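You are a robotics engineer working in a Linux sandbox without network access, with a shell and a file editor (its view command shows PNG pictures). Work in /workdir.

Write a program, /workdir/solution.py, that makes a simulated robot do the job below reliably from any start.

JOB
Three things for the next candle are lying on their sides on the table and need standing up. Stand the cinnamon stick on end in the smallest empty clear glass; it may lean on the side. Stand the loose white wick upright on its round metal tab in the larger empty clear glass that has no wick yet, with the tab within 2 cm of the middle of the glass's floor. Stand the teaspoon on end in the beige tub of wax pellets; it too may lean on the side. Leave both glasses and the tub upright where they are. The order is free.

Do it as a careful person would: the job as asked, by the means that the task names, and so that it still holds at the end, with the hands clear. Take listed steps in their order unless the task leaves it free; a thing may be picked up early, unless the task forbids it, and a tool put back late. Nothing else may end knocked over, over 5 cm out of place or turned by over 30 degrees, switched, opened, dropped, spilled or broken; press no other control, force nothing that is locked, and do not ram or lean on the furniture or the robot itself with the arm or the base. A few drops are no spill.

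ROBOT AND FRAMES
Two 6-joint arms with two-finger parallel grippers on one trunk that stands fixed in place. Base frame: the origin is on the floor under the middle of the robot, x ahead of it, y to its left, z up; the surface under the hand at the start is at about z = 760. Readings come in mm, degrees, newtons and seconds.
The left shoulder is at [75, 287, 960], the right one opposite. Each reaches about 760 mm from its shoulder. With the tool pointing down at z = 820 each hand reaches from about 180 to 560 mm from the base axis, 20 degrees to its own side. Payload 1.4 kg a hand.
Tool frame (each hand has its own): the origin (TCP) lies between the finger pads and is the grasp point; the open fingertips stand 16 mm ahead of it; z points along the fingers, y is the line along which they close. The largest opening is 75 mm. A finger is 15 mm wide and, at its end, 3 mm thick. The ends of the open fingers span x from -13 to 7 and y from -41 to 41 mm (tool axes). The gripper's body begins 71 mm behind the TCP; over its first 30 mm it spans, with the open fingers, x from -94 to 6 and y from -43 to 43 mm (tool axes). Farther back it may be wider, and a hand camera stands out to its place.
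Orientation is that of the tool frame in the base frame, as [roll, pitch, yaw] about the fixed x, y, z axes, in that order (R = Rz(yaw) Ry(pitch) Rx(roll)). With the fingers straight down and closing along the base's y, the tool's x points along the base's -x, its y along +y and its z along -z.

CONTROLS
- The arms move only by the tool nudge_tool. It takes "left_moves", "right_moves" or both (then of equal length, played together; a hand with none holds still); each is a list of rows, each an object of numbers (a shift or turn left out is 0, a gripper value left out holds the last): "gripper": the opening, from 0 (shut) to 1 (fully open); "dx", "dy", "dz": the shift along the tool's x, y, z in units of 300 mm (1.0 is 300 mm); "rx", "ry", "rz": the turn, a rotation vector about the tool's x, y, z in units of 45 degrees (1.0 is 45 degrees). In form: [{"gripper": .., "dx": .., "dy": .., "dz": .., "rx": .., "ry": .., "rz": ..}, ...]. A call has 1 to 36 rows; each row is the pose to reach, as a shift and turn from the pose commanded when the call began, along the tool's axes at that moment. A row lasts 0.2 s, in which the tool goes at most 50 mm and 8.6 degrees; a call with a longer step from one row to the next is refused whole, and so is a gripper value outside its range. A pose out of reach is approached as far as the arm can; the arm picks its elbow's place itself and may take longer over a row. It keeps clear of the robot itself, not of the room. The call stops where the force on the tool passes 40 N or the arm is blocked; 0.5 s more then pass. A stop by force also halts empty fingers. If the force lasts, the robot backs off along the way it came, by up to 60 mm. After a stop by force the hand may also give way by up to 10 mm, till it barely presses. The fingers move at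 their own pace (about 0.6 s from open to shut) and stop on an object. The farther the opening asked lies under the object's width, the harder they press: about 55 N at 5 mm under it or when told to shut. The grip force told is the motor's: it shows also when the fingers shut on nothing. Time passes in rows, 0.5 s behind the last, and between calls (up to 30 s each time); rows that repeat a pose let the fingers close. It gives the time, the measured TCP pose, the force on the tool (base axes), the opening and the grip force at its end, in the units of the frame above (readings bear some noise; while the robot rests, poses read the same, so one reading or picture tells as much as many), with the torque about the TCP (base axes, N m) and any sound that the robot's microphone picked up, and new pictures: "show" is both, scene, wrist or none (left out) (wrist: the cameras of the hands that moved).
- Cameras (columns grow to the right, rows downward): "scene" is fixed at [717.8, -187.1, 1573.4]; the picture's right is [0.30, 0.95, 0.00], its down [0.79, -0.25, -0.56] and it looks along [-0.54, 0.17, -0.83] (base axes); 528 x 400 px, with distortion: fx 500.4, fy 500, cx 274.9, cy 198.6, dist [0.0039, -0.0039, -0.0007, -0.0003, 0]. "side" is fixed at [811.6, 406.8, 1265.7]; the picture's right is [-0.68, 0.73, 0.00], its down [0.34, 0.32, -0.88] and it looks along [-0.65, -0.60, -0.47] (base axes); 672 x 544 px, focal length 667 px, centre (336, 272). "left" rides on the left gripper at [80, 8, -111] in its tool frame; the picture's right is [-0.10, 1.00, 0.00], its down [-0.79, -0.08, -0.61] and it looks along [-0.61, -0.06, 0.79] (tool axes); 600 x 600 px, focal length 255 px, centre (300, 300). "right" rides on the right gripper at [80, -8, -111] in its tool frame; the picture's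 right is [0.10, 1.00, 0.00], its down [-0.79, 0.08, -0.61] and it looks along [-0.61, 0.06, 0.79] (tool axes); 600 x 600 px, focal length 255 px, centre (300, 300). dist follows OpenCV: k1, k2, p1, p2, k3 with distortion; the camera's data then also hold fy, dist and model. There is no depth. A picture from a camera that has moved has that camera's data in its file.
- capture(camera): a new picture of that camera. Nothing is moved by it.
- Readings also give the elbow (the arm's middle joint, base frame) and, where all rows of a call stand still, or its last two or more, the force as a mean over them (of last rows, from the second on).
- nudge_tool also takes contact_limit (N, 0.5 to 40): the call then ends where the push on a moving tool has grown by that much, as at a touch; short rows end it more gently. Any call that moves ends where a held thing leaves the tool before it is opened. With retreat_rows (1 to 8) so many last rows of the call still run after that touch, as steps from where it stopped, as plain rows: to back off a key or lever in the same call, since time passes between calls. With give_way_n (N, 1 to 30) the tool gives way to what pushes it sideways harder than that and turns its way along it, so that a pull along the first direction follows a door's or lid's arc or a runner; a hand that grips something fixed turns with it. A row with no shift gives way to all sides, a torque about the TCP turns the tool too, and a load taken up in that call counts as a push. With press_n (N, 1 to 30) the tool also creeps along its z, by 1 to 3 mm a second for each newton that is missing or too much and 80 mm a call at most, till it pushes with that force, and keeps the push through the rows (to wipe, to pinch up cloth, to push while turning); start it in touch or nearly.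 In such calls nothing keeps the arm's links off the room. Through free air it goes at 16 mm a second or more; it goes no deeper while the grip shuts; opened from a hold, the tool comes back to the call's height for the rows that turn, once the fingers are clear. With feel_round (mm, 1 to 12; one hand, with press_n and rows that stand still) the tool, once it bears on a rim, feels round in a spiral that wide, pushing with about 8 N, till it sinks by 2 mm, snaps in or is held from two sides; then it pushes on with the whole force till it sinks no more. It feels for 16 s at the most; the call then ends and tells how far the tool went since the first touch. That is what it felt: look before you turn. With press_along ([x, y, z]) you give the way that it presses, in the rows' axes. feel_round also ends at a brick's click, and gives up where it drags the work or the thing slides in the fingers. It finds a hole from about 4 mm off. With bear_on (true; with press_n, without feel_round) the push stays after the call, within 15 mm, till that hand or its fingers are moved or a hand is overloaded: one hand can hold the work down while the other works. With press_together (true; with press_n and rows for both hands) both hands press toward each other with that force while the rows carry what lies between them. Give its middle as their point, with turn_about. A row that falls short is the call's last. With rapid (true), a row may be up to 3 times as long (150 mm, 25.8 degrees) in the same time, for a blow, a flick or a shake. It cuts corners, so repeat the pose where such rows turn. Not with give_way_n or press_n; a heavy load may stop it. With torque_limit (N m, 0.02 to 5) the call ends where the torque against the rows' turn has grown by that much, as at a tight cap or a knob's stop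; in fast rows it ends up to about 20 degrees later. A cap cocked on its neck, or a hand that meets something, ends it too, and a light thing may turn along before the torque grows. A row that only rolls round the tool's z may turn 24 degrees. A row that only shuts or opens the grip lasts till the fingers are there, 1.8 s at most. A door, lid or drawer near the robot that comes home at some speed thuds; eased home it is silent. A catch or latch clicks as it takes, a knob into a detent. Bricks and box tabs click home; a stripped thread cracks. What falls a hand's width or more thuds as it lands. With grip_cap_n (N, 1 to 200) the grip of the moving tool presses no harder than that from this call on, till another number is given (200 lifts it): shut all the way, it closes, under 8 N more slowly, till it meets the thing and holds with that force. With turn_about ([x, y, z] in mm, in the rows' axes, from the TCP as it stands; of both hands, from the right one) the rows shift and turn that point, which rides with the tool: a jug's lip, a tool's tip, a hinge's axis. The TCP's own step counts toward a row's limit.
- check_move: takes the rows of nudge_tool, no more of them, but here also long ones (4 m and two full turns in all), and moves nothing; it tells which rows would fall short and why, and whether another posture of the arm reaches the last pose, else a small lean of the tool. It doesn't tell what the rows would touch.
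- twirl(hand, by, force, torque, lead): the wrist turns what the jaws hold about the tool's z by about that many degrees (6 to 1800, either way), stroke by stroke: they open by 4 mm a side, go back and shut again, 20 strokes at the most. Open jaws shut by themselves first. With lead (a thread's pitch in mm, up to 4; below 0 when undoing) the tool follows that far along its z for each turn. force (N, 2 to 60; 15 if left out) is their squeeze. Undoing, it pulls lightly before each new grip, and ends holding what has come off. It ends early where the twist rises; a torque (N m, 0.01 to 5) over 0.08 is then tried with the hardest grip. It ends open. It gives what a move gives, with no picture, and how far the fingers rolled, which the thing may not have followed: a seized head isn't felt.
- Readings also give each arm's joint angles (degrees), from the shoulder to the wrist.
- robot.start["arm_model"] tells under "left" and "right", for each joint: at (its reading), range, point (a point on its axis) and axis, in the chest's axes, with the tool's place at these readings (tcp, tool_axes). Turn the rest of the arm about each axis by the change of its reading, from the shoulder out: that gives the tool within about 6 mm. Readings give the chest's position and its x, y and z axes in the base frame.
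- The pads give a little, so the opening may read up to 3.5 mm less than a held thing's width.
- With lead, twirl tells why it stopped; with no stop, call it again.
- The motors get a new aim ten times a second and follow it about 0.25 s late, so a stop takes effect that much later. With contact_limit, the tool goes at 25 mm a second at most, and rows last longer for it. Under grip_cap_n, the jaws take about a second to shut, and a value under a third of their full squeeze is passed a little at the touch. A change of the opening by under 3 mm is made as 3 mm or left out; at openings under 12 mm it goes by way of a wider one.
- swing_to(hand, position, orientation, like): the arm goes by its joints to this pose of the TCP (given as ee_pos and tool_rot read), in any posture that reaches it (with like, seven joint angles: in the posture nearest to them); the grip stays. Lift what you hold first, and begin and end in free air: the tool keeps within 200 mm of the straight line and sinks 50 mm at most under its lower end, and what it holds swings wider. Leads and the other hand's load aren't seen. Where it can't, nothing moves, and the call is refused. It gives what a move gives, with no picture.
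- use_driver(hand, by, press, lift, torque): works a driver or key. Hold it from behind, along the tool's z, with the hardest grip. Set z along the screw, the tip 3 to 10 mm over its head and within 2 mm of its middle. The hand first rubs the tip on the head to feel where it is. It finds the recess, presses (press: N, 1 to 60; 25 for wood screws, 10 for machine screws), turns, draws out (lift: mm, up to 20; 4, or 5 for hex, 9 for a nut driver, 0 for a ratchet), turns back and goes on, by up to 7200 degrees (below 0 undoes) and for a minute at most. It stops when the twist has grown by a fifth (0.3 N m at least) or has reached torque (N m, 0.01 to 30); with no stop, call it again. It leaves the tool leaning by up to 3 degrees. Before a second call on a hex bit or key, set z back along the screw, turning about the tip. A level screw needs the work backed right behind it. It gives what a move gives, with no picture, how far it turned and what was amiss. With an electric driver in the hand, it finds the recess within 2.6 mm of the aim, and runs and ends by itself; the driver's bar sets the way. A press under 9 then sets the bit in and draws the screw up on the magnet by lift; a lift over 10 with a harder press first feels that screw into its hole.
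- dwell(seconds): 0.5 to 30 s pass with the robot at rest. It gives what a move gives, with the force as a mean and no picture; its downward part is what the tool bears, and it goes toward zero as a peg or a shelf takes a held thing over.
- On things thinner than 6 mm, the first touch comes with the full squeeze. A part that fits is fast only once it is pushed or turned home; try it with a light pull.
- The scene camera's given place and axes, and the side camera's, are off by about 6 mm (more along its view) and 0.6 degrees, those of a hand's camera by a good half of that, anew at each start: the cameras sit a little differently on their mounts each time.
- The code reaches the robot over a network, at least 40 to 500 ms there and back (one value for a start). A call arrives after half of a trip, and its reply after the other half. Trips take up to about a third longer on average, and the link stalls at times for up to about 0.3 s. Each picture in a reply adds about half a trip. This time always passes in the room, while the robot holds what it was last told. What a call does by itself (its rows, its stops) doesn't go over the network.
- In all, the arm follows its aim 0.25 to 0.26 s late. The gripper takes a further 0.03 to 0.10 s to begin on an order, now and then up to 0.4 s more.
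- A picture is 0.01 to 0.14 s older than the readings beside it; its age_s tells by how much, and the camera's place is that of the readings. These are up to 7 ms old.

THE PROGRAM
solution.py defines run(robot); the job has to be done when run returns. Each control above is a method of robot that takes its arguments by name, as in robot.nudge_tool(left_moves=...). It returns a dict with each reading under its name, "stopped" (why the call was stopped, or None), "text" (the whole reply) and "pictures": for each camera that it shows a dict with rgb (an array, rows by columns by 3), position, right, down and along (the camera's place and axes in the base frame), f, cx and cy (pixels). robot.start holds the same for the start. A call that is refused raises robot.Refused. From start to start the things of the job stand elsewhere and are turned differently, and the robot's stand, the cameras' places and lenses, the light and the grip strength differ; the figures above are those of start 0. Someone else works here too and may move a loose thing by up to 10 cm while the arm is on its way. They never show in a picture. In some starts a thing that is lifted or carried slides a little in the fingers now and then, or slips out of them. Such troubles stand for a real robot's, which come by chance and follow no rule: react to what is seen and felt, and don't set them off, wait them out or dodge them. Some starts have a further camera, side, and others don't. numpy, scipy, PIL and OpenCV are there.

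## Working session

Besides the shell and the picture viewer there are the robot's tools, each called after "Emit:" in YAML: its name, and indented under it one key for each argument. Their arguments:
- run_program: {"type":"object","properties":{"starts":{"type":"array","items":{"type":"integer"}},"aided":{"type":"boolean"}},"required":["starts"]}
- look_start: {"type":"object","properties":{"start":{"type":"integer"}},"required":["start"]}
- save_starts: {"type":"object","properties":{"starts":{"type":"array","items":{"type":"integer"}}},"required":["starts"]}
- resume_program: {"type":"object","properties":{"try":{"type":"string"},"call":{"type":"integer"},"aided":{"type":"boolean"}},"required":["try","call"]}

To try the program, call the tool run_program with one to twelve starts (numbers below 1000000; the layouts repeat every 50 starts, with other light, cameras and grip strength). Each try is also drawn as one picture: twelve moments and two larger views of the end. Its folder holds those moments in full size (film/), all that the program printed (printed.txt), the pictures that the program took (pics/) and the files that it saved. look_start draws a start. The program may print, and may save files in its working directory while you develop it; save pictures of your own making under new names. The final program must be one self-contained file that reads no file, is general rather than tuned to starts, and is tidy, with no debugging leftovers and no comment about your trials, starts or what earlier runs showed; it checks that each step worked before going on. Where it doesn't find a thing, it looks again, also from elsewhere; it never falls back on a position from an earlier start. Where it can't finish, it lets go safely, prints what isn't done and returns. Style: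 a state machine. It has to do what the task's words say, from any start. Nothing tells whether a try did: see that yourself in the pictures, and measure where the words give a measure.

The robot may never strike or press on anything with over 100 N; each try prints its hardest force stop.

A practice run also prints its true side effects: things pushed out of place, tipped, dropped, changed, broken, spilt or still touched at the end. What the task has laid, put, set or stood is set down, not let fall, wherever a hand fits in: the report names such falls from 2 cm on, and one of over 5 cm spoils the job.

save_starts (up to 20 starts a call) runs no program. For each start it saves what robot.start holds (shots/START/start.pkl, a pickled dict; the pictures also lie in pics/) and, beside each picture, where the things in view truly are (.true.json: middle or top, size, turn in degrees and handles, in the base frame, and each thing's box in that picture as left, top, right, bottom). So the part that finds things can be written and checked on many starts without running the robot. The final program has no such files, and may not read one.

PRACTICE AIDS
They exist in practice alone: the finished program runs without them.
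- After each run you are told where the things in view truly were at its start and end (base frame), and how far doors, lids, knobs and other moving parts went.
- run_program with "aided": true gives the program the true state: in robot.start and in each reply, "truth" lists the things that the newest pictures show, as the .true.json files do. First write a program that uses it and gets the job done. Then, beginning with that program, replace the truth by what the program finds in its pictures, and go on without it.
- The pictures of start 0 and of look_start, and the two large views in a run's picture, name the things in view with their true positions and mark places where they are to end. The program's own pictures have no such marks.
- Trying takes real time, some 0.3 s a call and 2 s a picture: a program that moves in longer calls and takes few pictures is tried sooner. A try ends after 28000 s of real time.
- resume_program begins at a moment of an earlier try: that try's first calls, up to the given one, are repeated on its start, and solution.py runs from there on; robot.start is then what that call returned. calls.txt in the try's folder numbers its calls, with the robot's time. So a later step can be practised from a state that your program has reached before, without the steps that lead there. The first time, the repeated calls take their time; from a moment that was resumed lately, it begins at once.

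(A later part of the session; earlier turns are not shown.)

```bash
cd /workdir && cat src/50_motion.py src/55_clutter.py src/60_room.py src/70_plan.py
```

```text
# ---------------------------------------------------------------- moving

FULL_OPENING = 75.0


class Rig:
    """The robot's controls in terms of true poses."""

    def __init__(self, robot):
        self.robot = robot
        self.arms = [Arm(name, robot.start) for name in ("left", "right")]
        self.map = None

    def other(self, arm):
        return self.arms[arm is self.arms[0]]

    def send(self, arm, rows, **options):
        reply = self.robot.nudge_tool(**{arm.name + "_moves": rows}, **options)
        for each in self.arms:
            each.take_readings(reply)
        if reply["stopped"]:
            raise Interrupted(f"the {arm.name} arm stopped: {reply['stopped']}")

    def follow(self, arm, readings):
        """Moves through poses given as readings."""
        for first in range(0, len(readings), 34):
            steps = np.linalg.inv(arm.reading) @ np.array(readings[first:first + 34])
            values = np.hstack([steps[:, :3, 3] / 300, to_rotvec(steps[:, :3, :3]) / 45])
            rows = [dict(zip(("dx", "dy", "dz", "rx", "ry", "rz"), row)) for row in values.tolist()]
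            self.send(arm, rows + rows[-1:])

    def swing(self, arm, joints, pace=1.0):
        """Goes to these joint readings with all joints turning evenly."""
        samples = arm.forward(np.linspace(arm.joints, joints, 9))
        steps = step_between(samples[:-1], samples[1:])
        rows = 8 * max(np.linalg.norm(steps[:, :3], axis=1).max() / 36, np.linalg.norm(steps[:, 3:], axis=1).max() / 6)
        self.follow(arm, arm.forward(np.linspace(arm.joints, joints, int(rows / pace) + 3)[1:]))

    def line(self, arm, pose, stride=10.0):
        """Goes straight to a true pose, by about stride mm a row."""
        step = step_between(arm.reading, arm.forward(arm.solve(pose)[0]))
        count = int(max(np.linalg.norm(step[:3]) / stride, np.linalg.norm(step[3:]) / 4)) + 1
        self.follow(arm, displaced(arm.reading, np.linspace(0 * step, step, count + 1)[1:]))

    def settle(self, arm, pose, tolerance=1.0):
        """Takes out what the soft joints leave between the tool and a true pose."""
        for _ in range(5):
            miss = step_between(arm.true_pose(), pose)
            if np.linalg.norm(miss[:3]) < tolerance and np.linalg.norm(miss[3:]) < 0.5 * tolerance:
                return
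            self.follow(arm, [displaced(arm.reading, 0.7 * miss / max(1, np.abs(miss[:3]).max() / 30, np.abs(miss[3:]).max() / 5))])

    def touch_down(self, arm, pose, overshoot):
        """Sinks toward a pose in small steps until something bears the tool; gives its height over the pose."""
        heights = [arm.true_pose()[2, 3] - pose[2, 3]]
        while heights[-1] > -overshoot:
            step = 0.3 * step_between(arm.true_pose(), pose)
            step[2] = -2.5
            self.follow(arm, [displaced(arm.reading, step)] * 2)
            heights.append(arm.true_pose()[2, 3] - pose[2, 3])
            lag = 2.5 * (len(heights) - 1) - (heights[0] - heights[-1])
            if lag > 30 or lag > 7 and heights[-1] < 4 and heights[-3] - heights[-1] < 0.6:
                self.follow(arm, [shifted(arm.reading, 0.3 * lag * UP)])
                break
        return heights[-1]

    def grip(self, arm, opening, force=25, rows=2):
        self.send(arm, [{"gripper": opening / FULL_OPENING}] * rows, grip_cap_n=force)

    def look(self, arm):
        view = View(self.robot.capture(camera=arm.name)["pictures"][arm.name], arm)
        if self.map is not None:
            self.map.locate(view)
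        return view


def tool_pose(position, bearing=0.0, lean=0.0, roll=0.0):
    """A pose with the fingers down, leaning ahead toward the bearing and rolled about their length."""
    return make_pose(turn(2, bearing) @ turn(1, -lean) @ turn(0, roll) @ np.diag([-1.0, 1, -1]), position)

# ---------------------------------------------------------------- what else stands on the table

def cast_on_table(eye, points):
    return eye + (points - eye) * (eye[2] - TABLE_Z) / (eye[2] - points[..., 2:])


class Clutter:
    """Whatever hides the table's grain from the cameras, other than the known things."""

    AREA = Grid((170.0, 950.0), (-400.0, 480.0), 2.0)
    SPACE = Grid((170.0, 780.0), (-370.0, 430.0), 5.0)
    LEVELS = np.arange(TABLE_Z, TABLE_Z + 220, 5.0)

    def __init__(self, views, cylinders):
        sights = self.table_in_sight(views)
        shown, clear = np.isfinite(sights).sum(axis=0), (sights > 0.75).sum(axis=0)
        bare = ndimage.binary_opening(clear > 0.3 * shown, iterations=4)
        table = cv2.fillConvexPoly(np.zeros(bare.shape, np.uint8), cv2.convexHull(cv2.findNonZero(bare.astype(np.uint8))), 1)
        ring = heading(np.arange(0, 360, 20.0))
        for view, sight in zip(views, sights):
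            sight[table == 0] = np.nan
            for x, y, radius, top in cylinders:
                corners = np.vstack([[x, y, z] + (radius + 8) * ring for z in (TABLE_Z, top)])
                cells = self.AREA.index(cast_on_table(view.pose[:3, 3], corners))[:, ::-1]
                cv2.fillConvexPoly(sight, cv2.convexHull(cells.astype(np.int32)), np.nan)
        solid = np.zeros((len(self.LEVELS),) + self.SPACE.x.shape, bool)
        for level in range(3, 25):
            votes = []
            for view, sight in zip(views, sights):
                cells = self.AREA.index(cast_on_table(view.pose[:3, 3], self.SPACE.points(self.LEVELS[level])))
                votes.append(cv2.remap(sight, cells[..., ::-1].astype(np.float32), None, cv2.INTER_NEAREST, borderValue=np.nan))
            solid[level] = (np.array(votes) < 0.6).sum(axis=0) > 1 + 6 * (np.array(votes) > 0.8).sum(axis=0)
        for x, y, radius, _ in cylinders:
            solid &= np.hypot(self.SPACE.x - x, self.SPACE.y - y) > radius + 8
        parts = ndimage.label(solid)[0]
        standing = [part for part, count in enumerate(np.bincount(parts[3].ravel())) if part and count > 25]
        self.solid = solid = np.isin(parts, standing)
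        self.field = ndimage.distance_transform_edt(~solid, sampling=5.0) - 2.5 if standing else np.full(solid.shape, 200.0)
        self.bare = ndimage.binary_closing(bare, iterations=12) & (table > 0)

    def table_in_sight(self, views):
        """For each view and spot on the table, how well the view's detail agrees there with the other views'."""
        points, details, shown = self.AREA.points(TABLE_Z), [], []
        for view in views:
            flat = view.sample(view.cue(brightness), points)
            mask, flat = np.isfinite(flat).astype(np.float32), np.nan_to_num(flat)
            fine, coarse = (blurred(flat, sigma) / (blurred(mask, sigma) + 1e-4) for sigma in (0.6, 2.5))
            detail = mask * (fine - coarse)
            details.append(detail / (np.sqrt(blurred(detail**2, 2.5)) + 0.004) * view.nearness(points).astype(np.float32))
            shown.append((mask > 0) & (coarse < GLARE))
        agreement = [blurred(own * rest, 3) / np.sqrt(blurred(own**2, 3) * blurred(rest**2, 3) + 1e-6)
                     for own, rest in zip(details, sum(details) - np.array(details))]
        return np.where(np.array(shown) & (np.sum(shown, axis=0) > 1), agreement, np.nan).astype(np.float32)

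    def gaps(self, points):
        index = np.concatenate([(points[..., 2:] - TABLE_Z) / 5.0, self.SPACE.index(points)], axis=-1)
        return ndimage.map_coordinates(self.field, np.moveaxis(index, -1, 0), order=1, mode="nearest")

    def is_bare(self, points):
        return ndimage.map_coordinates(self.bare, np.moveaxis(self.AREA.index(points), -1, 0), order=0)

# ---------------------------------------------------------------- keeping clear

STAND_FRONT, STAND_TOP, WALL_Y, TRUNK_X = 175.0, 897.0, -390.0, 90.0
JOINT_MARGIN = 4.0
PARKED = np.array([0.0, 0, 0, 70, 0, 0])


def hand_balls(opening, side):
    """Balls (x, y, z, radius) in the tool frame that outline the fingers, the gripper and its camera."""
    balls = [(x, sign * y, z, 0) for x, y, z in finger_corners(opening) for sign in (-1, 1)]
    balls += [(x, y, z, 0) for x in (-94, -60, -25, 0) for y in (-47, 0, 47) for z in (-85, -105)]
    balls += [(-44, 0, -130, 32), (-44, 0, -166, 50), (20, 0, -118, 10), (50, 0, -118, 10), (89, 8 * side, -122, 21)]
    return np.array(balls, float)


def arm_balls(arm, joints, opening, load=()):
    """The middles and radii of balls that cover an arm and its load, and which of them may touch the table."""
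    balls = np.vstack([hand_balls(opening, arm.side), *load])
    places = arm.chain(joints + arm.errors[:6])[0]
    forearm = np.linspace([0, 1], [1, 0], 6) @ places[..., 2:4, :]
    middles = np.concatenate([transform(arm.true_pose(joints), balls[:, :3]), forearm], axis=-2)
    return middles, np.append(balls[:, 3], [50, 38, 38, 38, 38, 50]), np.append(balls[:, 2] > -45, [False] * 6)


class Room:
    """All that an arm has to keep clear of. A load is a set of balls in the tool frame."""

    def __init__(self, rig, things):
        self.rig, self.things, self.clutter = rig, things, None

    def gaps(self, points, skip=None):
        """The distance from each point to the nearest thing on the table."""
        solids = [thing for thing in self.things if thing.pose is not None and thing is not skip]
        solids += [self.clutter] if self.clutter else []
        return np.min([solid.gaps(points) for solid in solids] + [np.full(points.shape[:-1], 500.0)], axis=0)

    @staticmethod
    def gaps_to(arm, points, joints):
        """The distance from each point to an arm in a posture."""
        middles, radii, _ = arm_balls(arm, joints, arm.width)
        thick = radii > 0
        thin = cKDTree(middles[~thick]).query(points)[0] - 10
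        return np.minimum(thin, (np.linalg.norm(points[..., None, :] - middles[thick], axis=-1) - radii[thick]).min(axis=-1))

    def clearance(self, arm, joints, opening, load=(), skip=None, at_table=False, alone=False):
        """How far the arm keeps from the things, the table, the robot's stand and, unless alone, the other arm."""
        middles, radii, may_touch = arm_balls(arm, joints, opening, load)
        x, y, z = np.moveaxis(middles, -1, 0)
        gaps = [self.gaps(middles, skip), np.where(may_touch & at_table, np.inf, z - TABLE_Z), y - WALL_Y,
                np.hypot(np.maximum(x - STAND_FRONT, 0), np.maximum(z - STAND_TOP, 0))]
        if not alone:
            other = self.rig.other(arm)
            gaps.append(self.gaps_to(other, middles, other.joints) - 15)
        return np.minimum((np.min(gaps, axis=0) - radii).min(axis=-1), x[..., :-6].min(axis=-1) - TRUNK_X)

    def route(self, arm, start, goal, **bulk):
        """Postures through which the arm gets from the start to the goal with room to spare, or None."""
        def free(a, b, wanted):
            share = np.linspace(0, 1, 3 + int(np.abs(b - a).max() / 3))
            gaps = self.clearance(arm, a + share[:, None] * (b - a), **bulk)
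            near_ends = np.minimum(gaps[0] + 2 * wanted * share, gaps[-1] + 2 * wanted * (1 - share)) - 3
            return np.all(gaps > np.minimum(near_ends, wanted))

        if free(start, goal, 22):
            return [goal]
        spread = np.linspace(0.1, 1, 150)[:, None] * [40, 50, 50, 60, 50, 60]
        vias = (start + goal) / 2 + spread * np.random.default_rng(0).normal(size=spread.shape)
        vias = np.vstack([np.clip(vias, JOINT_LOW + 2 * JOINT_MARGIN, JOINT_HIGH - 2 * JOINT_MARGIN), PARKED])
        vias = vias[self.clearance(arm, vias, **bulk) > 35]
        for wanted in (22, 12):
            for via in vias:
                if free(start, via, wanted) and free(via, goal, wanted):
                    return [via, goal]
        return None

# ---------------------------------------------------------------- planning

LIFT = 110.0
SPARE_OPENING = 20.0
BACK_OFF = 45.0
LEAST_CLEARANCE = 6.0
BEARINGS = np.arange(0.0, 360, 10)


@dataclass
class Plan:
    """How a hand is to take a rod, and where it is to lay it if it cannot stand it up from that grip."""

    arm: Arm
    rod: Rod
    grip: np.ndarray
    lay_at: np.ndarray = None
    hold: np.ndarray = None
    bearing: float = 0.0

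    def opening(self):
        return self.rod.width + SPARE_OPENING

    def way_in(self, pose):
        """The tool's poses on the way to taking the rod at a pose: far, near and at the grasp."""
        tool = pose @ self.grip
        if np.any(np.abs(pose[..., 2, 0]) > 0.3):
            grasp = shifted(tool, 6 * tool[..., :3, 2])
            return shifted(backed_off(grasp), 60 * UP), backed_off(grasp), grasp
        tips = transform(tool, [(x, y * self.opening(), 16) for x in (-5, 4) for y in (-0.5, 0.5)])
        grasp = shifted(tool, (TABLE_Z + 1 - tips[..., 2:].min(axis=-2)) * UP)
        return shifted(grasp, LIFT * UP), shifted(grasp, 45 * UP), grasp

    def hold_after(self, pose):
        """The rod's pose in the tool frame once it has been taken at a pose."""
        return np.linalg.inv(self.way_in(pose)[2]) @ pose

    def way_out(self, hold, bearing):
        """The tool's poses for standing the rod up: over the vessel, at the release, backed off and risen."""
        release = self.rod.upright(bearing) @ np.linalg.inv(hold)
        hover = shifted(release, (self.rod.vessel.top - self.rod.vessel.floor + 28) * UP)
        return hover, release, backed_off(release), shifted(backed_off(release), 60 * UP)


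def grip_on(along, lean, roll=0.0, backward=0):
    """The tool's pose in a rod's frame: it pinches at x = along, with the fingers leaning toward the foot."""
    rotation = turn(0, roll) @ turn(2, 180.0 * backward) @ np.diag([1.0, -1, -1]) @ turn(1, lean)
    return make_pose(rotation, np.multiply.outer(along, [1, 0, 0]) - rotation @ PINCH_POINT)


def backed_off(tool):
    return shifted(tool, -BACK_OFF * tool[..., :3, 2])


class Planner:
    """Chooses arms, grips and viewpoints. Merits are positive where a choice is possible at all."""

    def __init__(self, room):
        self.room, self.arms = room, room.rig.arms

    def merit(self, arm, poses, opening, **options):
        """How comfortably the arm reaches all of a series of tool poses, for each such series."""
        joints, margin = arm.solve(np.stack(poses, axis=-3))
        merit = np.minimum(margin.min(axis=-1) - JOINT_MARGIN, 12.0)
        reached = merit > 0
        if reached.any():
            gap = self.room.clearance(arm, joints[reached], opening, alone=True, **options).min(axis=-1) - LEAST_CLEARANCE
            merit[reached] = np.minimum(merit[reached], 0.8 * gap) + 0.1 * np.clip(gap, 0, 25)
        return merit

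    def grasp_merit(self, plan, poses):
        return self.merit(plan.arm, plan.way_in(poses), plan.opening(), skip=plan.rod, at_table=True)

    def release(self, plan, hold, near):
        """The best bearing at which to stand the rod up when it is held so, and its merit; near is a posture."""
        poses = plan.way_out(hold, BEARINGS)
        merit = self.merit(plan.arm, poses, plan.opening() + 5, skip=plan.rod)
        best = np.argmax(np.where(merit > 0, merit - np.abs(plan.arm.inverse(poses[0])[0] - near).sum(axis=1) / 40, -1e3))
        return BEARINGS[best], merit[best]

    def standing_grips(self, rod):
        """Plans that take the rod near its top, each with a liking for its lean."""
        for arm, lean in product(self.arms, (10, 15, 20, 25, 30)):
            yield Plan(arm, rod, grip_on(rod.pinch, lean)), -abs(lean - 20) / 4

    def direct(self, rod):
        """The best plan that stands the rod up in one go, or None."""
        options, poses = [], np.array(rod.equivalents())
        for plan, liking in self.standing_grips(rod):
            merits = self.grasp_merit(plan, poses)
            if merits.max() > 0:
                pose = poses[merits.argmax()]
                lifted = plan.arm.solve(shifted(plan.way_in(pose)[2], LIFT * UP))[0]
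                plan.bearing, merit = self.release(plan, plan.hold_after(pose), lifted)
                if merit > 0:
                    options.append((min(merit, merits.max()) + 0.2 * merits.max() + liking, plan, pose, lifted))
        for _, plan, pose, lifted in sorted(options, key=lambda option: -option[0])[:4]:
            hold = plan.hold_after(pose)
            hover = plan.arm.solve(plan.way_out(hold, plan.bearing)[0])[0]
            if self.room.route(plan.arm, lifted, hover, opening=rod.width, load=rod.balls(hold), skip=rod, alone=True):
                rod.pose = pose
                return plan
        return None

    def free_places(self, rod):
        """Lying poses for the rod on bare table, clear of the other things, and how far off each is; nearest first."""
        x, y, yaw = np.meshgrid(np.arange(230.0, 520, 25), np.arange(-280.0, 340, 25), np.arange(0.0, 360, 15))
        places = rod.resting(x.ravel(), y.ravel(), yaw.ravel())
        around = transform(places, [[x, y, 0] for x in np.linspace(-0.5, 0.5, 5) * (rod.length + 50) for y in (-35, 35)])
        places = places[self.room.clutter.is_bare(around).all(axis=1)]
        places = places[(self.room.gaps(transform(places, rod.spine), skip=rod) - rod.radii).min(axis=1) > 25]
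        steps = step_between(rod.pose, places)
        effort = np.linalg.norm(steps[:, :3], axis=1) / 25 + np.linalg.norm(steps[:, 3:], axis=1) / 30
        nearest = np.argsort(effort)[:1500]
        return places[nearest], effort[nearest]

    def handy_places(self, rod):
        """Free places from which the rod can be stood up in one go, and what each is worth."""
        places, effort = self.free_places(rod)
        worth = np.full(len(places), -np.inf)
        for plan, liking in self.standing_grips(rod):
            release_merit = self.release(plan, plan.hold_after(rod.resting(0.0, 0.0, 0.0)), PARKED)[1]
            if release_merit > 0 and liking > -2:
                merit = self.grasp_merit(plan, places)
                worth = np.maximum(worth, np.where(merit > 5, np.minimum(merit, release_merit + 5) + liking - effort, -np.inf))
        best = np.argsort(-worth)[:min(400, np.isfinite(worth).sum())]
        return places[best], worth[best]

    def indirect(self, rod):
        """A plan that only lays the rod where it can be stood up in one go, or None."""
        places, worth = self.handy_places(rod)
        along, lean, roll, backward = (values.ravel() for values in np.meshgrid(
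            (-0.35, -0.25, -0.15, -0.05, 0.05), np.arange(-30.0, 30, 6), (-18.0, 0, 18), (0, 1)))
        grips = grip_on(along * rod.length, lean, roll, backward)
        liking = -15 * np.abs(along + 0.15) - np.abs(lean) / 10 - np.abs(roll) / 3
        best = -np.inf, None
        for arm in self.arms:
            merits = self.grasp_merit(Plan(arm, rod, grips), rod.pose)
            possible = np.flatnonzero(merits > 0)
            for k in possible[np.argsort(-(merits + liking)[possible])][::1 + len(possible) // 12]:
                plan = Plan(arm, rod, grips[k])
                merit = np.minimum(merits[k], self.grasp_merit(plan, places))
                total = np.where(merit > 0, merit + worth + liking[k], -np.inf)
                if total.max(initial=-np.inf) > best[0]:
                    plan.lay_at = places[total.argmax()]
                    best = total.max(), plan
        return best[1]

    def place_to_put_back(self, plan):
        """A free place at which the hand can lay the rod as it now holds it, or None."""
        plan.grip = np.linalg.inv(plan.hold)
        places, effort = self.free_places(plan.rod)
        merit = self.grasp_merit(plan, places)
        return places[np.argmax(np.where(merit > 0, merit - effort, -np.inf))] if np.any(merit > 0) else None

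    def viewpoint(self, arm, target, other_view=None, skip=None):
        """A route to a posture in which the arm's camera sees a point, from another side than a view; or None."""
        azimuth, elevation, distance, offset = (values.ravel() for values in np.meshgrid(
            np.arange(0.0, 360, 15), (35.0, 48, 62), (220.0, 280, 350, 430), (-30.0, 0, 30)))
        sight = (turn(2, azimuth) @ turn(1, elevation))[:, :, 0]
        eyes = target - distance[:, None] * sight
        poses = tool_pose(eyes, azimuth + offset, 72 - elevation)
        joints, margin = arm.solve(shifted(poses, -poses[:, :3, :3] @ arm.mount[:3, 3]))
        worth = -distance / 70 - elevation / 30 - np.abs(offset) / 60 - np.abs(joints - arm.joints).max(axis=1) / 150
        if other_view is not None:
            worth += 4 * np.abs(np.cross(unit((target - other_view.pose[:3, 3]) * [1, 1, 0]), heading(azimuth))[:, 2])
        other, rays = self.room.rig.other(arm), np.linspace(target - 70 * sight, eyes, 12, axis=1)
        hidden = np.minimum(self.room.gaps(rays, skip), self.room.gaps_to(other, rays, other.joints)).min(axis=1)
        worth += np.minimum(hidden, 30) / 8
        usable = np.flatnonzero(margin > JOINT_MARGIN)
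        usable = usable[self.room.clearance(arm, joints[usable], arm.width) > 40]
        for index in usable[np.argsort(-worth[usable])][:4]:
            route = self.room.route(arm, arm.joints, joints[index], opening=arm.width)
            if route:
                return route
        return None
```

```bash
cd /workdir && cat src/80_job.py dev/h.py dev/lib.py dev/pm.py dev/align.py dev/truth.py
```

```text
# ---------------------------------------------------------------- the job

# Where the left hand looks from: position, bearing, lean and roll. The right hand mirrors them.
SURVEY = (((270, 270, 970), 0, -8, 0), ((330, 90, 960), -20, 2, 10), ((290, 60, 960), -100, 5, -10),
          ((470, 40, 970), -50, 23, 0), ((540, 200, 980), -100, 5, 15), ((430, 220, 960), 70, 5, -10),
          ((380, 170, 960), 10, 35, 0), ((440, 150, 950), -10, 5, -18))
MOST_SURVEYS, MOST_ATTEMPTS, MOST_MISHAPS = 10, 10, 14


class Job:
    """The state machine. Each state does one step, checks it and returns the next state."""

    def __init__(self, robot):
        self.rig = Rig(robot)
        self.rods = [make_spoon(), make_stick(), make_wick()]
        self.vessels = [rod.vessel for rod in self.rods]
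        self.room = Room(self.rig, self.rods + self.vessels)
        self.planner = Planner(self.room)
        self.plan = None
        self.surveys = self.mishaps = 0

    def run(self):
        state = self.survey
        while state is not None:
            try:
                state = state()
            except (Interrupted, self.rig.robot.Refused) as reason:
                print(reason)
                self.mishaps += 1
                state = self.recover if self.mishaps <= MOST_MISHAPS + 2 else None
        for rod in self.rods:
            print(f"{'Done' if rod.stands else 'NOT DONE'}: standing the {rod.name} in the {rod.vessel.name}.")

    # Steps that several states share.

    def holding(self):
        return self.plan is not None and self.plan.hold is not None

    def travel(self, arm, joints):
        bulk = {"opening": arm.width}
        if self.holding() and arm is self.plan.arm:
            bulk.update(load=self.plan.rod.balls(self.plan.hold), skip=self.plan.rod)
        if np.abs(joints - arm.joints).max() > 3:
            route = self.room.route(arm, arm.joints, joints, **bulk)
            if route is None:
                raise Interrupted(f"the {arm.name} arm has no clear way")
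            for posture in route:
                self.rig.swing(arm, posture)

    def view_of(self, arm, point, other_view=None, skip=None):
        """Takes the arm's camera to a good viewpoint and gives a list of the picture from there, if there is one."""
        route = self.planner.viewpoint(arm, point, other_view, skip)
        for posture in route or ():
            self.rig.swing(arm, posture)
        return [self.rig.look(arm)] if route else []

    @staticmethod
    def track(thing, views):
        """Finds a thing anew where it rested or was moved to; False if the pictures do not show it."""
        return thing.accept(*thing.find(views, thing.surroundings())[0])

    def measure_hold(self, views):
        """Finds out from two sides how the rod now sits in the fingers."""
        plan, tool = self.plan, self.plan.arm.true_pose()
        if not plan.rod.accept(*plan.rod.find_in_hand(views, tool, plan.hold)):
            raise Interrupted(f"the {plan.rod.name} is not seen in the hand")
        if len(views) > 1:
            plan.hold = np.linalg.inv(tool) @ plan.rod.pose

    def inspect(self, rod):
        """Looks into the rod's vessel from several sides and notes whether the rod stands there as it should."""
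        views, rod.stands = [], False
        for arm in 2 * sorted(self.rig.arms, key=lambda each: each is self.plan.arm):
            middle = np.append(rod.vessel.pose[:2, 3], rod.vessel.top)
            views += self.view_of(arm, middle, views[-1] if views else None, skip=rod.vessel)
            if len(views) > 1 and self.track(rod.vessel, views) and rod.accept(*rod.find_in(rod.vessel, views)):
                rod.stands = rod.is_in_place()
                return True
        return False

    # The states.

    def survey(self):
        """Looks over the whole table, each time from other places, and finds what is not yet in place."""
        views, rise, swerve = [], 25 * min(self.surveys, 1), 20 * ((self.surveys + 1) % 3 - 1)
        self.surveys += 1
        for arm in self.rig.arms:
            self.rig.grip(arm, 0, force=10)
            self.travel(arm, PARKED)
        for arm in self.rig.arms:
            for (x, y, z), bearing, lean, roll in SURVEY:
                pose = tool_pose((x, arm.side * y, z + rise), arm.side * (bearing + swerve), lean + rise / 4, arm.side * roll)
                joints, margin = arm.inverse(pose)
                if margin > JOINT_MARGIN and self.room.clearance(arm, joints, arm.width) > 25:
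                    self.travel(arm, joints)
                    views.append(self.rig.look(arm))
            self.travel(arm, PARKED)
        self.rig.map = self.rig.map or TableMap(views, self.rig.arms)
        for vessel in self.vessels:
            if not vessel.accept(*vessel.find(views, WORK_AREA)[0]):
                vessel.pose = None
        for rod in self.rods:
            if not rod.stands:
                found = rod.find(views, WORK_AREA)[:1]
                if rod.attempts and rod.vessel.pose is not None:
                    found.append(rod.find_in(rod.vessel, views))
                if not rod.accept(*max(found, key=lambda each: each[0])):
                    rod.pose = None
                rod.stands = rod.pose is not None and rod.vessel.pose is not None and rod.is_in_place()
        known = [cylinder for thing in self.room.things if thing.pose is not None for cylinder in thing.cylinders()]
        self.room.clutter = Clutter(views, known)
        if self.surveys < 3 and any(vessel.pose is None for vessel in self.vessels):
            return self.survey
        return self.choose

    def choose(self):
        """Plans for the next rod that is not in place."""
        waiting = [rod for rod in self.rods if not rod.stands and rod.attempts < MOST_ATTEMPTS]
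        for rod in waiting:
            if rod.pose is not None and rod.vessel.pose is not None:
                plan = self.planner.direct(rod) or self.planner.indirect(rod)
                if plan:
                    self.plan = plan
                    rod.attempts += 1
                    return self.approach
        if not waiting:
            return self.review
        return self.survey if self.surveys < MOST_SURVEYS else self.finish

    def approach(self):
        """Brings the hand over the rod, looking on the way whether the rod is still where it was."""
        plan, rod, arm = self.plan, self.plan.rod, self.plan.arm
        planned = rod.pose
        self.travel(self.rig.other(arm), PARKED)
        self.rig.grip(arm, plan.opening())
        self.travel(arm, arm.solve(plan.way_in(rod.pose)[0])[0])
        for stage in (0, 1):
            self.rig.line(arm, plan.way_in(rod.pose)[stage])
            views = [self.rig.look(arm)]
            if not (self.track(rod, views) if rod.lies() else rod.refine(rod.pose, views, [1] * 6)[0] > rod.convincing):
                raise Interrupted(f"the {rod.name} is not where it was")
            if differs(planned, rod.pose, 8, 8):
                return self.choose
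        return self.grasp

    def grasp(self):
        plan, rod, arm = self.plan, self.plan.rod, self.plan.arm
        grasp = plan.way_in(rod.pose)[2]
        ready = shifted(grasp, 8 * rod.lies() * UP)
        self.rig.line(arm, ready)
        self.rig.settle(arm, ready)
        if rod.lies() and self.rig.touch_down(arm, grasp, overshoot=4) > 5:
            raise Interrupted("the fingers did not get down to the table")
        self.rig.grip(arm, 0, rows=5)
        plan.hold = plan.hold_after(rod.pose)
        lifted = shifted(grasp, (LIFT if plan.lay_at is None else 45) * UP)
        self.rig.line(arm, lifted)
        self.rig.settle(arm, lifted, tolerance=6)
        self.measure_hold([self.rig.look(arm)])
        return self.carry if plan.lay_at is None else self.lay

    def lay(self):
        """Lays the held rod down at its planned place and looks that it is there."""
        plan, rod, arm = self.plan, self.plan.rod, self.plan.arm
        far, near, down = plan.way_in(plan.lay_at)
        self.travel(self.rig.other(arm), PARKED)
        self.travel(arm, arm.solve(near)[0])
        self.rig.line(arm, shifted(down, 8 * UP))
        self.rig.settle(arm, shifted(down, 8 * UP), tolerance=2)
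        self.rig.touch_down(arm, down, overshoot=0)
        plan.hold, rod.pose = None, plan.lay_at
        self.rig.grip(arm, plan.opening(), rows=4)
        self.rig.line(arm, far)
        return self.choose if self.track(rod, [self.rig.look(arm)]) else self.survey

    def carry(self):
        """Turns the rod upright on the way to a place over its vessel."""
        plan, arm = self.plan, self.plan.arm
        plan.bearing, merit = self.planner.release(plan, plan.hold, arm.joints)
        if merit <= 0:
            return self.put_back
        hover = plan.way_out(plan.hold, plan.bearing)[0]
        self.travel(self.rig.other(arm), PARKED)
        self.travel(arm, arm.solve(hover)[0])
        self.rig.settle(arm, hover, tolerance=2)
        plan.rod.pose = arm.true_pose() @ plan.hold
        return self.align

    def align(self):
        """Has the other hand look on, and brings the rod's foot right over the vessel's middle."""
        plan, rod, arm = self.plan, self.plan.rod, self.plan.arm
        planned = plan.way_out(plan.hold, plan.bearing)[0]
        views = [self.rig.look(arm)]
        middle = np.append(rod.vessel.pose[:2, 3], rod.vessel.top + 10)
        views += self.view_of(self.rig.other(arm), middle, views[0], skip=rod.vessel)
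        self.measure_hold(views)
        if not self.track(rod.vessel, views):
            raise Interrupted(f"the {rod.vessel.name} is not where it was")
        hover = plan.way_out(plan.hold, plan.bearing)[0]
        if differs(planned, hover, 12, 7):
            return self.carry
        self.rig.settle(arm, hover)
        return self.lower

    def lower(self):
        """Lowers the rod into the vessel, looks once more, and sets its foot on the floor."""
        plan, rod, arm = self.plan, self.plan.rod, self.plan.arm
        for height in (rod.vessel.top - rod.vessel.floor - 5, rod.vessel.filling + 14):
            ready = shifted(plan.way_out(plan.hold, plan.bearing)[1], height * UP)
            self.rig.line(arm, ready, stride=6)
            self.rig.settle(arm, ready, tolerance=2)
        self.measure_hold([self.rig.look(self.rig.other(arm)), self.rig.look(arm)])
        release = plan.way_out(plan.hold, plan.bearing)[1]
        if differs(ready, shifted(release, height * UP), 12, 7):
            raise Interrupted(f"the {rod.name} has slid in the fingers")
        self.rig.settle(arm, shifted(release, height * UP))
        self.rig.line(arm, shifted(release, 6 * UP), stride=4)
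        if self.rig.touch_down(arm, release, overshoot=2) > 8 + rod.vessel.filling / 2:
            raise Interrupted(f"the {rod.name} did not get down in the {rod.vessel.name}")
        return self.release

    def release(self):
        """Lets go, waits for the rod to come to rest and draws the hand away."""
        plan, rod, arm = self.plan, self.plan.rod, self.plan.arm
        rod.pose, plan.hold = arm.true_pose() @ plan.hold, None
        self.rig.grip(arm, plan.opening() + 5, rows=8)
        clear = backed_off(arm.true_pose())
        self.rig.line(arm, clear, stride=6)
        self.rig.line(arm, shifted(clear, 60 * UP))
        return self.choose if self.inspect(rod) else self.survey

    def put_back(self):
        """Finds a place to lay a rod that cannot be stood up as it is held."""
        self.plan.lay_at = self.planner.place_to_put_back(self.plan)
        if self.plan.lay_at is None:
            raise Interrupted(f"there is no place to lay the {self.plan.rod.name}")
        return self.lay

    def recover(self):
        """After a mishap: lifts the hands clear, and goes on with the rod if it is still held, else looks anew."""
        for arm in self.rig.arms:
            tool = arm.true_pose()
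            foot = min(tool[2, 3], *([(tool @ self.plan.hold)[2, 3] - self.plan.rod.length / 2]
                                     if self.holding() and arm is self.plan.arm else [tool[2, 3]]))
            if foot < 870:
                self.rig.line(arm, shifted(tool, min(875 - foot, LIFT) * UP))
        if self.holding():
            plan = self.plan
            views = [self.rig.look(plan.arm)]
            plan.rod.pose = plan.arm.true_pose() @ plan.hold
            views += self.view_of(self.rig.other(plan.arm), plan.rod.pose[:3, 3], views[0], skip=plan.rod)
            if plan.rod.accept(*plan.rod.find_in_hand(views, plan.arm.true_pose(), plan.hold)):
                self.measure_hold(views)
                return self.carry if plan.lay_at is None and self.mishaps % 3 else self.put_back
            plan.hold = plan.rod.pose = None
        return self.survey if self.mishaps <= MOST_MISHAPS and self.surveys < MOST_SURVEYS else self.finish

    def review(self):
        """Makes sure that what was stood up before the last rod still stands."""
        standing = [rod for rod in self.rods if rod.stands and rod is not self.plan.rod]
        for rod in standing:
            self.inspect(rod)
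        return self.finish if all(rod.stands for rod in standing) or self.surveys >= MOST_SURVEYS else self.survey

    def finish(self):
        for arm in self.rig.arms:
            self.travel(arm, PARKED)
        return None


def run(robot):
    Job(robot).run()
"""logging harness around the real Job"""
import sys;sys.path.insert(0,'/workdir/dev')
import lib
from lib import *
from align import to_truth
import traceback
NAMES={'wick':'tabbed wick','cinnamon stick':'cinnamon stick','teaspoon':'teaspoon','tub':'wax pellet tub','small glass':'votive glass','larger glass':'spare jar'}
LOG=open('log.txt','w');S=dict(GI=np.eye(4),truth={},state='',clock=0,views=[],npic=0,job=None,lastsurvey=None)
def log(*a): print(*a,file=LOG,flush=True)
def f(v): return '['+' '.join(f'{x:.1f}' for x in np.ravel(v))+']'
class Spy:
    def __init__(s,r): s.r=r;s.start=r.start;s.Refused=r.Refused;s.note(r.start);s.n=0
    def note(s,rep):
        S['clock']=rep.get('clock',S['clock']);t=rep.get('truth')
        if t:
            for x in (t['things'] if isinstance(t,dict) else t):
                if 'centre' in x and x['name'] in NAMES.values():
                    old=S['truth'].get(x['name']);x['t']=S['clock'];S['truth'][x['name']]=x
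                    held=S['job'] and S['job'].plan and NAMES[S['job'].plan.rod.name]==x['name'] and S['state'] not in ('approach','survey')
                    if old and not held and np.linalg.norm(np.subtract(old['centre'],x['centre']))>3: log('   !!MOVED',x['name'],old['centre'],'->',x['centre'],old['yaw'],x['yaw'],'between',old['t'],x['t'])
        for l in rep.get('text','').split('\n'):
            if 'sound' in l or 'heard' in l or 'short' in l: log('   text:',l[:160])
        return rep
    def nudge_tool(s,**k): s.n+=1;return s.note(s.r.nudge_tool(**k))
    def capture(s,**k): s.n+=1;S['npic']+=1;return s.note(s.r.capture(**k))
def cmp(thing,pose):
    t=S['truth'].get(NAMES[thing.name])
    if not t or t['t']<S['clock']-25: return ''
    c=transform(S['GI'],t['centre']);e=pose[:3,3]-c
    if isinstance(thing,Vessel): return 'err'+f(e[:2])
    yaw=np.degrees(np.arctan2(pose[1,0],pose[0,0]));tilt=angle_between(pose[:3,0],-UP)
    return f"err{f(e)} tilt {tilt:.1f} yaw {yaw:.0f} | true {t['tilt']} {t['yaw']} {t['foot_top_z']}"
_acc=Thing.accept
def accept(self,l,pose):
    ok=_acc(self,l,pose);log(f"   {self.name[:8]} {l:.2f}{'' if ok else ' REJ'} {f(pose[:3,3])}",cmp(self,pose));return ok
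Thing.accept=accept
_look=Rig.look
def look(self,arm):
    v=_look(self,arm);p=S['job'].plan
    S['views'].append(dict(k=S['npic'],arm=arm.name,joints=v.joints,width=v.width,view=v,state=S['state'],rod=p and p.rod.name,hold=p and p.hold,carrier=p and p.arm.name,tool=p and p.arm.true_pose(),truth={n:dict(t) for n,t in S['truth'].items() if t['t']==S['clock']},known={t.name:t.pose for t in S['job'].room.things}))
    if S['state']!='survey': log(f"   pic{S['npic']} {arm.name} n={getattr(v,'agreeing',0)} corr{f(arm.correction)} w={arm.width}")
    return v
Rig.look=look
_tm=TableMap.__init__
def tm(self,views,arms):
    _tm(self,views,arms)
    if S.get('wick0'): G,q=to_truth(self,S['wick0']);S['GI']=np.linalg.inv(G)
TableMap.__init__=tm
_td=Rig.touch_down
def td(self,arm,pose,overshoot):
    n=self.robot.n;h=_td(self,arm,pose,overshoot);log(f'   touch {h:.1f} steps {self.robot.n-n} miss',f(step_between(pose,arm.true_pose())));return h
Rig.touch_down=td
def wrap(name):
    g=getattr(Job,name)
    def w(self):
        S['state']=name;p=self.plan
        log(f"{S['clock']:.0f}s c{self.rig.robot.n} {name}",(f"{p.rod.name} {p.arm.name} lean {np.degrees(np.arcsin(p.grip[0,2])):.0f} bearing {p.bearing}"+(' lay '+f(p.lay_at[:2,3]) if p.lay_at is not None else '') if name=='approach' else ''))
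        try: return g(self)
        except Interrupted as e: log('   INTERRUPTED',e);raise
    setattr(Job,name,w)
for n in 'survey choose approach grasp lay carry align lower release put_back recover review finish'.split(): wrap(n)
def run(robot):
    spy=Spy(robot);w=S['truth'].get('tabbed wick');S['wick0']=w and w['centre'];S['job']=job=Job(spy)
    try: job.run()
    except Exception: log(traceback.format_exc());print(traceback.format_exc()[-600:])
    for r in S['views']:
        v=r.pop('view');r['pose']=v.pose;r['focal']=v.focal;r['middle']=v.middle
    pickle.dump(dict(views=S['views'],GI=S['GI'],arms=job.rig.arms,start=robot.start),open('dev.pkl','wb'))
    log('cpu',time.process_time())
import glob,pickle,time,sys
for _f in sorted(glob.glob('/workdir/src/[1-9]*.py')): exec(compile(open(_f).read(),_f,'exec'))
np.set_printoptions(precision=2,suppress=True,linewidth=170)
import sys,glob,cv2,numpy as np
d=glob.glob(f'/workdir/runs/{int(sys.argv[1]):03d}_*')[0];fs=sorted(f for f in glob.glob(d+'/pics/*.png') if 'side' not in f and ('scene' not in f or 'S' in sys.argv))
a,b=int(sys.argv[2]),int(sys.argv[3]) or None;cols=int(sys.argv[4]);sz=int(sys.argv[5]) if len(sys.argv)>5 else 600
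ims=[]
for f in fs[a:b]:
    im=cv2.imread(f);im=cv2.copyMakeBorder(im,0,600-im.shape[0],0,600-im.shape[1],0)[:450];im=cv2.resize(im,(sz,sz*3//4),interpolation=cv2.INTER_AREA);cv2.putText(im,f.split('/')[-1][:-4],(3,15),0,.5,(0,0,255),1);ims.append(im)
while len(ims)%cols: ims.append(ims[0]*0)
cv2.imwrite('/tmp/m.png',np.vstack([np.hstack(ims[i:i+cols]) for i in range(0,len(ims),cols)]));print(len(fs))
from lib import *
def to_truth(M,wick_start):
    P,D=pickle.load(open('/workdir/dev/ref.pkl','rb'));P=P[::3]+np.array(wick_start)-[310,-90,765];D=D[::3];k=slice(0,None,max(1,len(M.points)//5000))
    i,j=match_marks((M.points[k,:2],None,M.looks[k]),(P[:,:2],None,D));a,b=M.points[k][i],P[j]
    R=Rotation.align_vectors(np.r_[b-b.mean(0),[[0,0,1e4]]],np.r_[a-a.mean(0),[[0,0,1e4]]])[0].as_matrix()
    G=make_pose(R,b.mean(0)-R@a.mean(0));sc=np.linalg.norm(b-b.mean(0),axis=1).sum()/np.linalg.norm(a-a.mean(0),axis=1).sum()
    return G,(len(i),round(100*sc-100,2))
from lib import *
import json
def things(s):
    th={}
    for ss in (s%50,s%50+50):
        for f in glob.glob(f'/workdir/shots/{ss}/pics/*.true.json'):
            for t in json.load(open(f))['things']:
                if 'centre' in t: th.setdefault(t['name'],t)
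    w=np.array(th['tabbed wick']['centre'])
    th.setdefault('amber candle jar',{'centre':list(w+[249,183,52])})
    return th
```

Emit:
run_program:
  starts: [10,11,12,13]
  aided: true

```text
start 10: the program ran to its end; ended at 1351 s after 528 calls; force stops 0; side effects: wick was dropped, not set down; spoon was dropped, not set down; cinnamon was dropped, not set down; picture: runs/010_start10/film.png
truly, at the start (base frame, mm): cinnamon stick middle [318.0, 38.0, 765.0], turned -104.0 degrees; votive glass top [484.0, -7.0, 767.0], turned -138.0 degrees; tabbed wick middle [360.0, -40.0, 765.0], turned -90.0 degrees; middle of the spare jar's floor top [565.0, -164.0, 767.0], turned -149.0 degrees; teaspoon middle [312.0, 255.0, 767.0], turned 103.0 degrees; wax pellet tub middle [471.0, 142.0, 804.0], turned 86.0 degrees; votive glass middle [484.0, -7.0, 791.0], turned -138.0 degrees; rosewood chopstick middle [602.0, 166.0, 843.0], turned 77.0 degrees; rose petal middle [529.0, 254.0, 763.0], turned 8.0 degrees; rose petal middle [544.0, 268.0, 763.0], turned 6.0 degrees; rose petal middle [562.0, 249.0, 763.0], turned 11.0 degrees; spare jar middle [565.0, -164.0, 801.0], turned -149.0 degrees; rose petal middle [571.0, 255.0, 763.0], turned -80.0 degrees; amber candle jar middle [609.0, 143.0, 817.0], turned -90.0 degrees; rose petal middle [587.0, 248.0, 763.0], turned -57.0 degrees; rose petal middle [621.0, 207.0, 762.0], turned 7.0 degrees
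truly, at the end (base frame, mm): 
the teaspoon is not seen in the hand
the cinnamon stick is not seen in the hand
the fingers did not get down to the table
the wick is not seen in the hand
the right arm stopped: stopped in row 7 (right hand): the held thing left the tool; the commanded pose is now the measured one
NOT DONE: standing the teaspoon in the tub.
NOT DONE: standing the cinnamon stick in the small glass.
NOT DONE: standing the wick in the larger glass.

start 11: the program ran to its end; ended at 1362 s after 659 calls; force stops 0; side effects: wick is still touched; spoon was dropped, not set down; cinnamon was dropped, not set down; picture: runs/010_start11/film.png
truly, at the start (base frame, mm): cinnamon stick middle [280.0, 90.0, 765.0], turned -90.0 degrees; votive glass top [474.0, 1.0, 767.0], turned -77.0 degrees; tabbed wick middle [310.0, 10.0, 765.0], turned -90.0 degrees; middle of the spare jar's floor top [553.0, -94.0, 767.0], turned 76.0 degrees; teaspoon middle [265.0, 244.0, 767.0], turned 117.0 degrees; wax pellet tub middle [430.0, 210.0, 804.0], turned -90.0 degrees; rosewood chopstick middle [552.0, 216.0, 843.0], turned 78.0 degrees; votive glass middle [474.0, 1.0, 791.0], turned -77.0 degrees; rose petal middle [479.0, 304.0, 763.0], turned 8.0 degrees; rose petal middle [494.0, 318.0, 763.0], turned 6.0 degrees; amber candle jar middle [559.0, 193.0, 817.0], turned -90.0 degrees; rose petal middle [514.0, 291.0, 763.0], turned -119.0 degrees; rose petal middle [512.0, 299.0, 763.0], turned 11.0 degrees; spare jar middle [553.0, -94.0, 801.0], turned 76.0 degrees; rose petal middle [521.0, 305.0, 763.0], turned -80.0 degrees; rose petal middle [537.0, 298.0, 763.0], turned -57.0 degrees
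truly, at the end (base frame, mm): cinnamon stick middle [449.0, 324.0, 769.0], turned 25.0 degrees; votive glass top [474.0, 1.0, 767.0], turned -77.0 degrees; tabbed wick middle [338.0, 297.0, 998.0], turned 6.0 degrees; middle of the spare jar's floor top [553.0, -94.0, 767.0], turned 76.0 degrees; teaspoon middle [389.0, 248.0, 767.0], turned -129.0 degrees; wax tub top [430.0, 210.0, 764.0], turned -90.0 degrees; wax pellet tub middle [430.0, 210.0, 804.0], turned -90.0 degrees; rosewood chopstick middle [552.0, 216.0, 843.0], turned 78.0 degrees; rose petal middle [479.0, 304.0, 763.0], turned 8.0 degrees; rose petal middle [494.0, 318.0, 763.0], turned 6.0 degrees; rose petal middle [507.0, 314.0, 762.0], turned -170.0 degrees; rose petal middle [512.0, 299.0, 763.0], turned 11.0 degrees; rose petal middle [514.0, 291.0, 763.0], turned -119.0 degrees; rose petal middle [515.0, 314.0, 762.0], turned -54.0 degrees; rose petal middle [521.0, 305.0, 763.0], turned -80.0 degrees; rose petal middle [537.0, 298.0, 763.0], turned -57.0 degrees
the teaspoon is not seen in the hand
the cinnamon stick is not seen in the hand
the teaspoon is not seen in the hand
the cinnamon stick is not seen in the hand
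the wick is not seen in the hand
the wick is not seen in the hand
NOT DONE: standing the teaspoon in the tub.
NOT DONE: standing the cinnamon stick in the small glass.
NOT DONE: standing the wick in the larger glass.

start 12: the program ran to its end; ended at 1195 s after 598 calls; force stops 0; side effects: wick is still touched; picture: runs/010_start12/film.png
truly, at the start (base frame, mm): cinnamon stick middle [280.0, -10.0, 765.0], turned -90.0 degrees; votive glass top [463.0, -40.0, 767.0], turned -121.0 degrees; tabbed wick middle [310.0, -90.0, 765.0], turned -90.0 degrees; middle of the spare jar's floor top [373.0, -132.0, 767.0], turned -4.0 degrees; teaspoon middle [280.0, 210.0, 767.0], turned -68.0 degrees; spare jar middle [373.0, -132.0, 801.0], turned -4.0 degrees; votive glass middle [463.0, -40.0, 791.0], turned -121.0 degrees; wax pellet tub middle [430.0, 110.0, 804.0], turned -90.0 degrees; rosewood chopstick middle [552.0, 116.0, 843.0], turned 77.0 degrees; rose petal middle [479.0, 204.0, 763.0], turned 8.0 degrees; rose petal middle [494.0, 218.0, 763.0], turned 6.0 degrees; rose petal middle [512.0, 199.0, 763.0], turned 11.0 degrees; amber candle jar middle [559.0, 93.0, 817.0], turned -90.0 degrees; rose petal middle [521.0, 205.0, 763.0], turned -80.0 degrees; right table drawer middle [392.0, 50.0, 648.0], slid to 0.0 (shut 0.0, open 320.0); rose petal middle [537.0, 198.0, 763.0], turned -57.0 degrees
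truly, at the end (base frame, mm): cinnamon stick middle [467.0, -51.0, 809.0], turned -87.0 degrees; votive glass top [463.0, -40.0, 767.0], turned -121.0 degrees; tabbed wick middle [337.0, -297.0, 1006.0], turned 9.0 degrees; middle of the spare jar's floor top [373.0, -132.0, 767.0], turned -4.0 degrees; teaspoon middle [488.0, 106.0, 767.0], turned 99.0 degrees; spare jar middle [373.0, -132.0, 801.0], turned -4.0 degrees; rose petal middle [479.0, 204.0, 763.0], turned 8.0 degrees; rose petal middle [494.0, 218.0, 763.0], turned 6.0 degrees; wax pellet tub middle [430.0, 110.0, 804.0], turned -90.0 degrees; rose petal middle [507.0, 214.0, 762.0], turned -170.0 degrees; rose petal middle [512.0, 199.0, 763.0], turned 11.0 degrees; rose petal middle [521.0, 205.0, 763.0], turned -80.0 degrees; rose petal middle [515.0, 191.0, 763.0], turned -119.0 degrees; rosewood chopstick middle [552.0, 116.0, 843.0], turned 77.0 degrees; rose petal middle [537.0, 198.0, 763.0], turned -57.0 degrees; rose petal middle [574.0, 291.0, 763.0], turned -102.0 degrees
truly, parts that move: right table drawer slides from 0 (shut) to 320 (open) mm: 0 at the start, 0 to 0 on the way, 0 at the end
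the teaspoon is not seen in the hand
the cinnamon stick has slid in the fingers
the wick is not seen in the hand
the teaspoon is not seen in the hand
the left arm stopped: stopped in row 9 (left hand): the held thing left the tool; the commanded pose is now the measured one
NOT DONE: standing the teaspoon in the tub.
Done: standing the cinnamon stick in the small glass.
NOT DONE: standing the wick in the larger glass.

start 13: the program ran to its end; ended at 1544 s after 738 calls; force stops 0; side effects: petal was pushed out of place; petal was pushed out of place; cinnamon is still touched; cinnamon was dropped, not set down; spoon was dropped, not set down; picture: runs/010_start13/film.png
truly, at the start (base frame, mm): cinnamon stick middle [330.0, 40.0, 765.0], turned -90.0 degrees; votive glass top [480.0, -48.0, 767.0], turned -86.0 degrees; tabbed wick middle [360.0, -40.0, 765.0], turned -90.0 degrees; middle of the spare jar's floor top [556.0, -188.0, 767.0], turned -116.0 degrees; teaspoon middle [362.0, 216.0, 767.0], turned -89.0 degrees; votive glass middle [480.0, -48.0, 791.0], turned -86.0 degrees; wax pellet tub middle [480.0, 160.0, 804.0], turned -90.0 degrees; spare jar middle [556.0, -188.0, 801.0], turned -116.0 degrees; rosewood chopstick middle [602.0, 166.0, 843.0], turned 77.0 degrees; rose petal middle [529.0, 254.0, 763.0], turned 8.0 degrees; right table drawer middle [442.0, 100.0, 648.0], slid to 0.0 (shut 0.0, open 320.0); rose petal middle [562.0, 249.0, 763.0], turned 11.0 degrees; amber candle jar middle [609.0, 143.0, 817.0], turned -90.0 degrees
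truly, at the end (base frame, mm): cinnamon stick middle [354.0, 296.0, 1015.0], turned 9.0 degrees; votive glass top [480.0, -48.0, 767.0], turned -86.0 degrees; tabbed wick middle [360.0, -40.0, 765.0], turned -90.0 degrees; middle of the spare jar's floor top [556.0, -188.0, 767.0], turned -116.0 degrees; teaspoon middle [492.0, -323.0, 768.0], turned -138.0 degrees; wax tub top [480.0, 160.0, 764.0], turned -90.0 degrees; wax pellet tub middle [480.0, 160.0, 804.0], turned -90.0 degrees; rose petal middle [526.0, 255.0, 763.0], turned 16.0 degrees; spare jar middle [556.0, -188.0, 801.0], turned -116.0 degrees; rose petal middle [541.0, 253.0, 763.0], turned 66.0 degrees; rosewood chopstick middle [602.0, 166.0, 843.0], turned 77.0 degrees; rose petal middle [540.0, 184.0, 763.0], turned 16.0 degrees; rose petal middle [598.0, 323.0, 763.0], turned 121.0 degrees; votive glass middle [480.0, -48.0, 791.0], turned -86.0 degrees; rose petal middle [624.0, 341.0, 763.0], turned -102.0 degrees; amber candle jar middle [609.0, 143.0, 817.0], turned -90.0 degrees
truly, parts that move: right table drawer slides from 0 (shut) to 320 (open) mm: 0 at the start, 0 to 0 on the way, 0 at the end
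the teaspoon is not seen in the hand
the cinnamon stick is not seen in the hand
the left arm stopped: stopped in row 4 (left hand): the held thing left the tool; the commanded pose is now the measured one
there is no place to lay the teaspoon
the teaspoon is not seen in the hand
the teaspoon is not seen in the hand
the left arm stopped: stopped in row 17 (left hand): the held thing left the tool; the commanded pose is now the measured one
the teaspoon is not seen in the hand
the cinnamon stick is not seen in the hand
the cinnamon stick is not seen in the hand
NOT DONE: standing the teaspoon in the tub.
NOT DONE: standing the cinnamon stick in the small glass.
NOT DONE: standing the wick in the larger glass.
```

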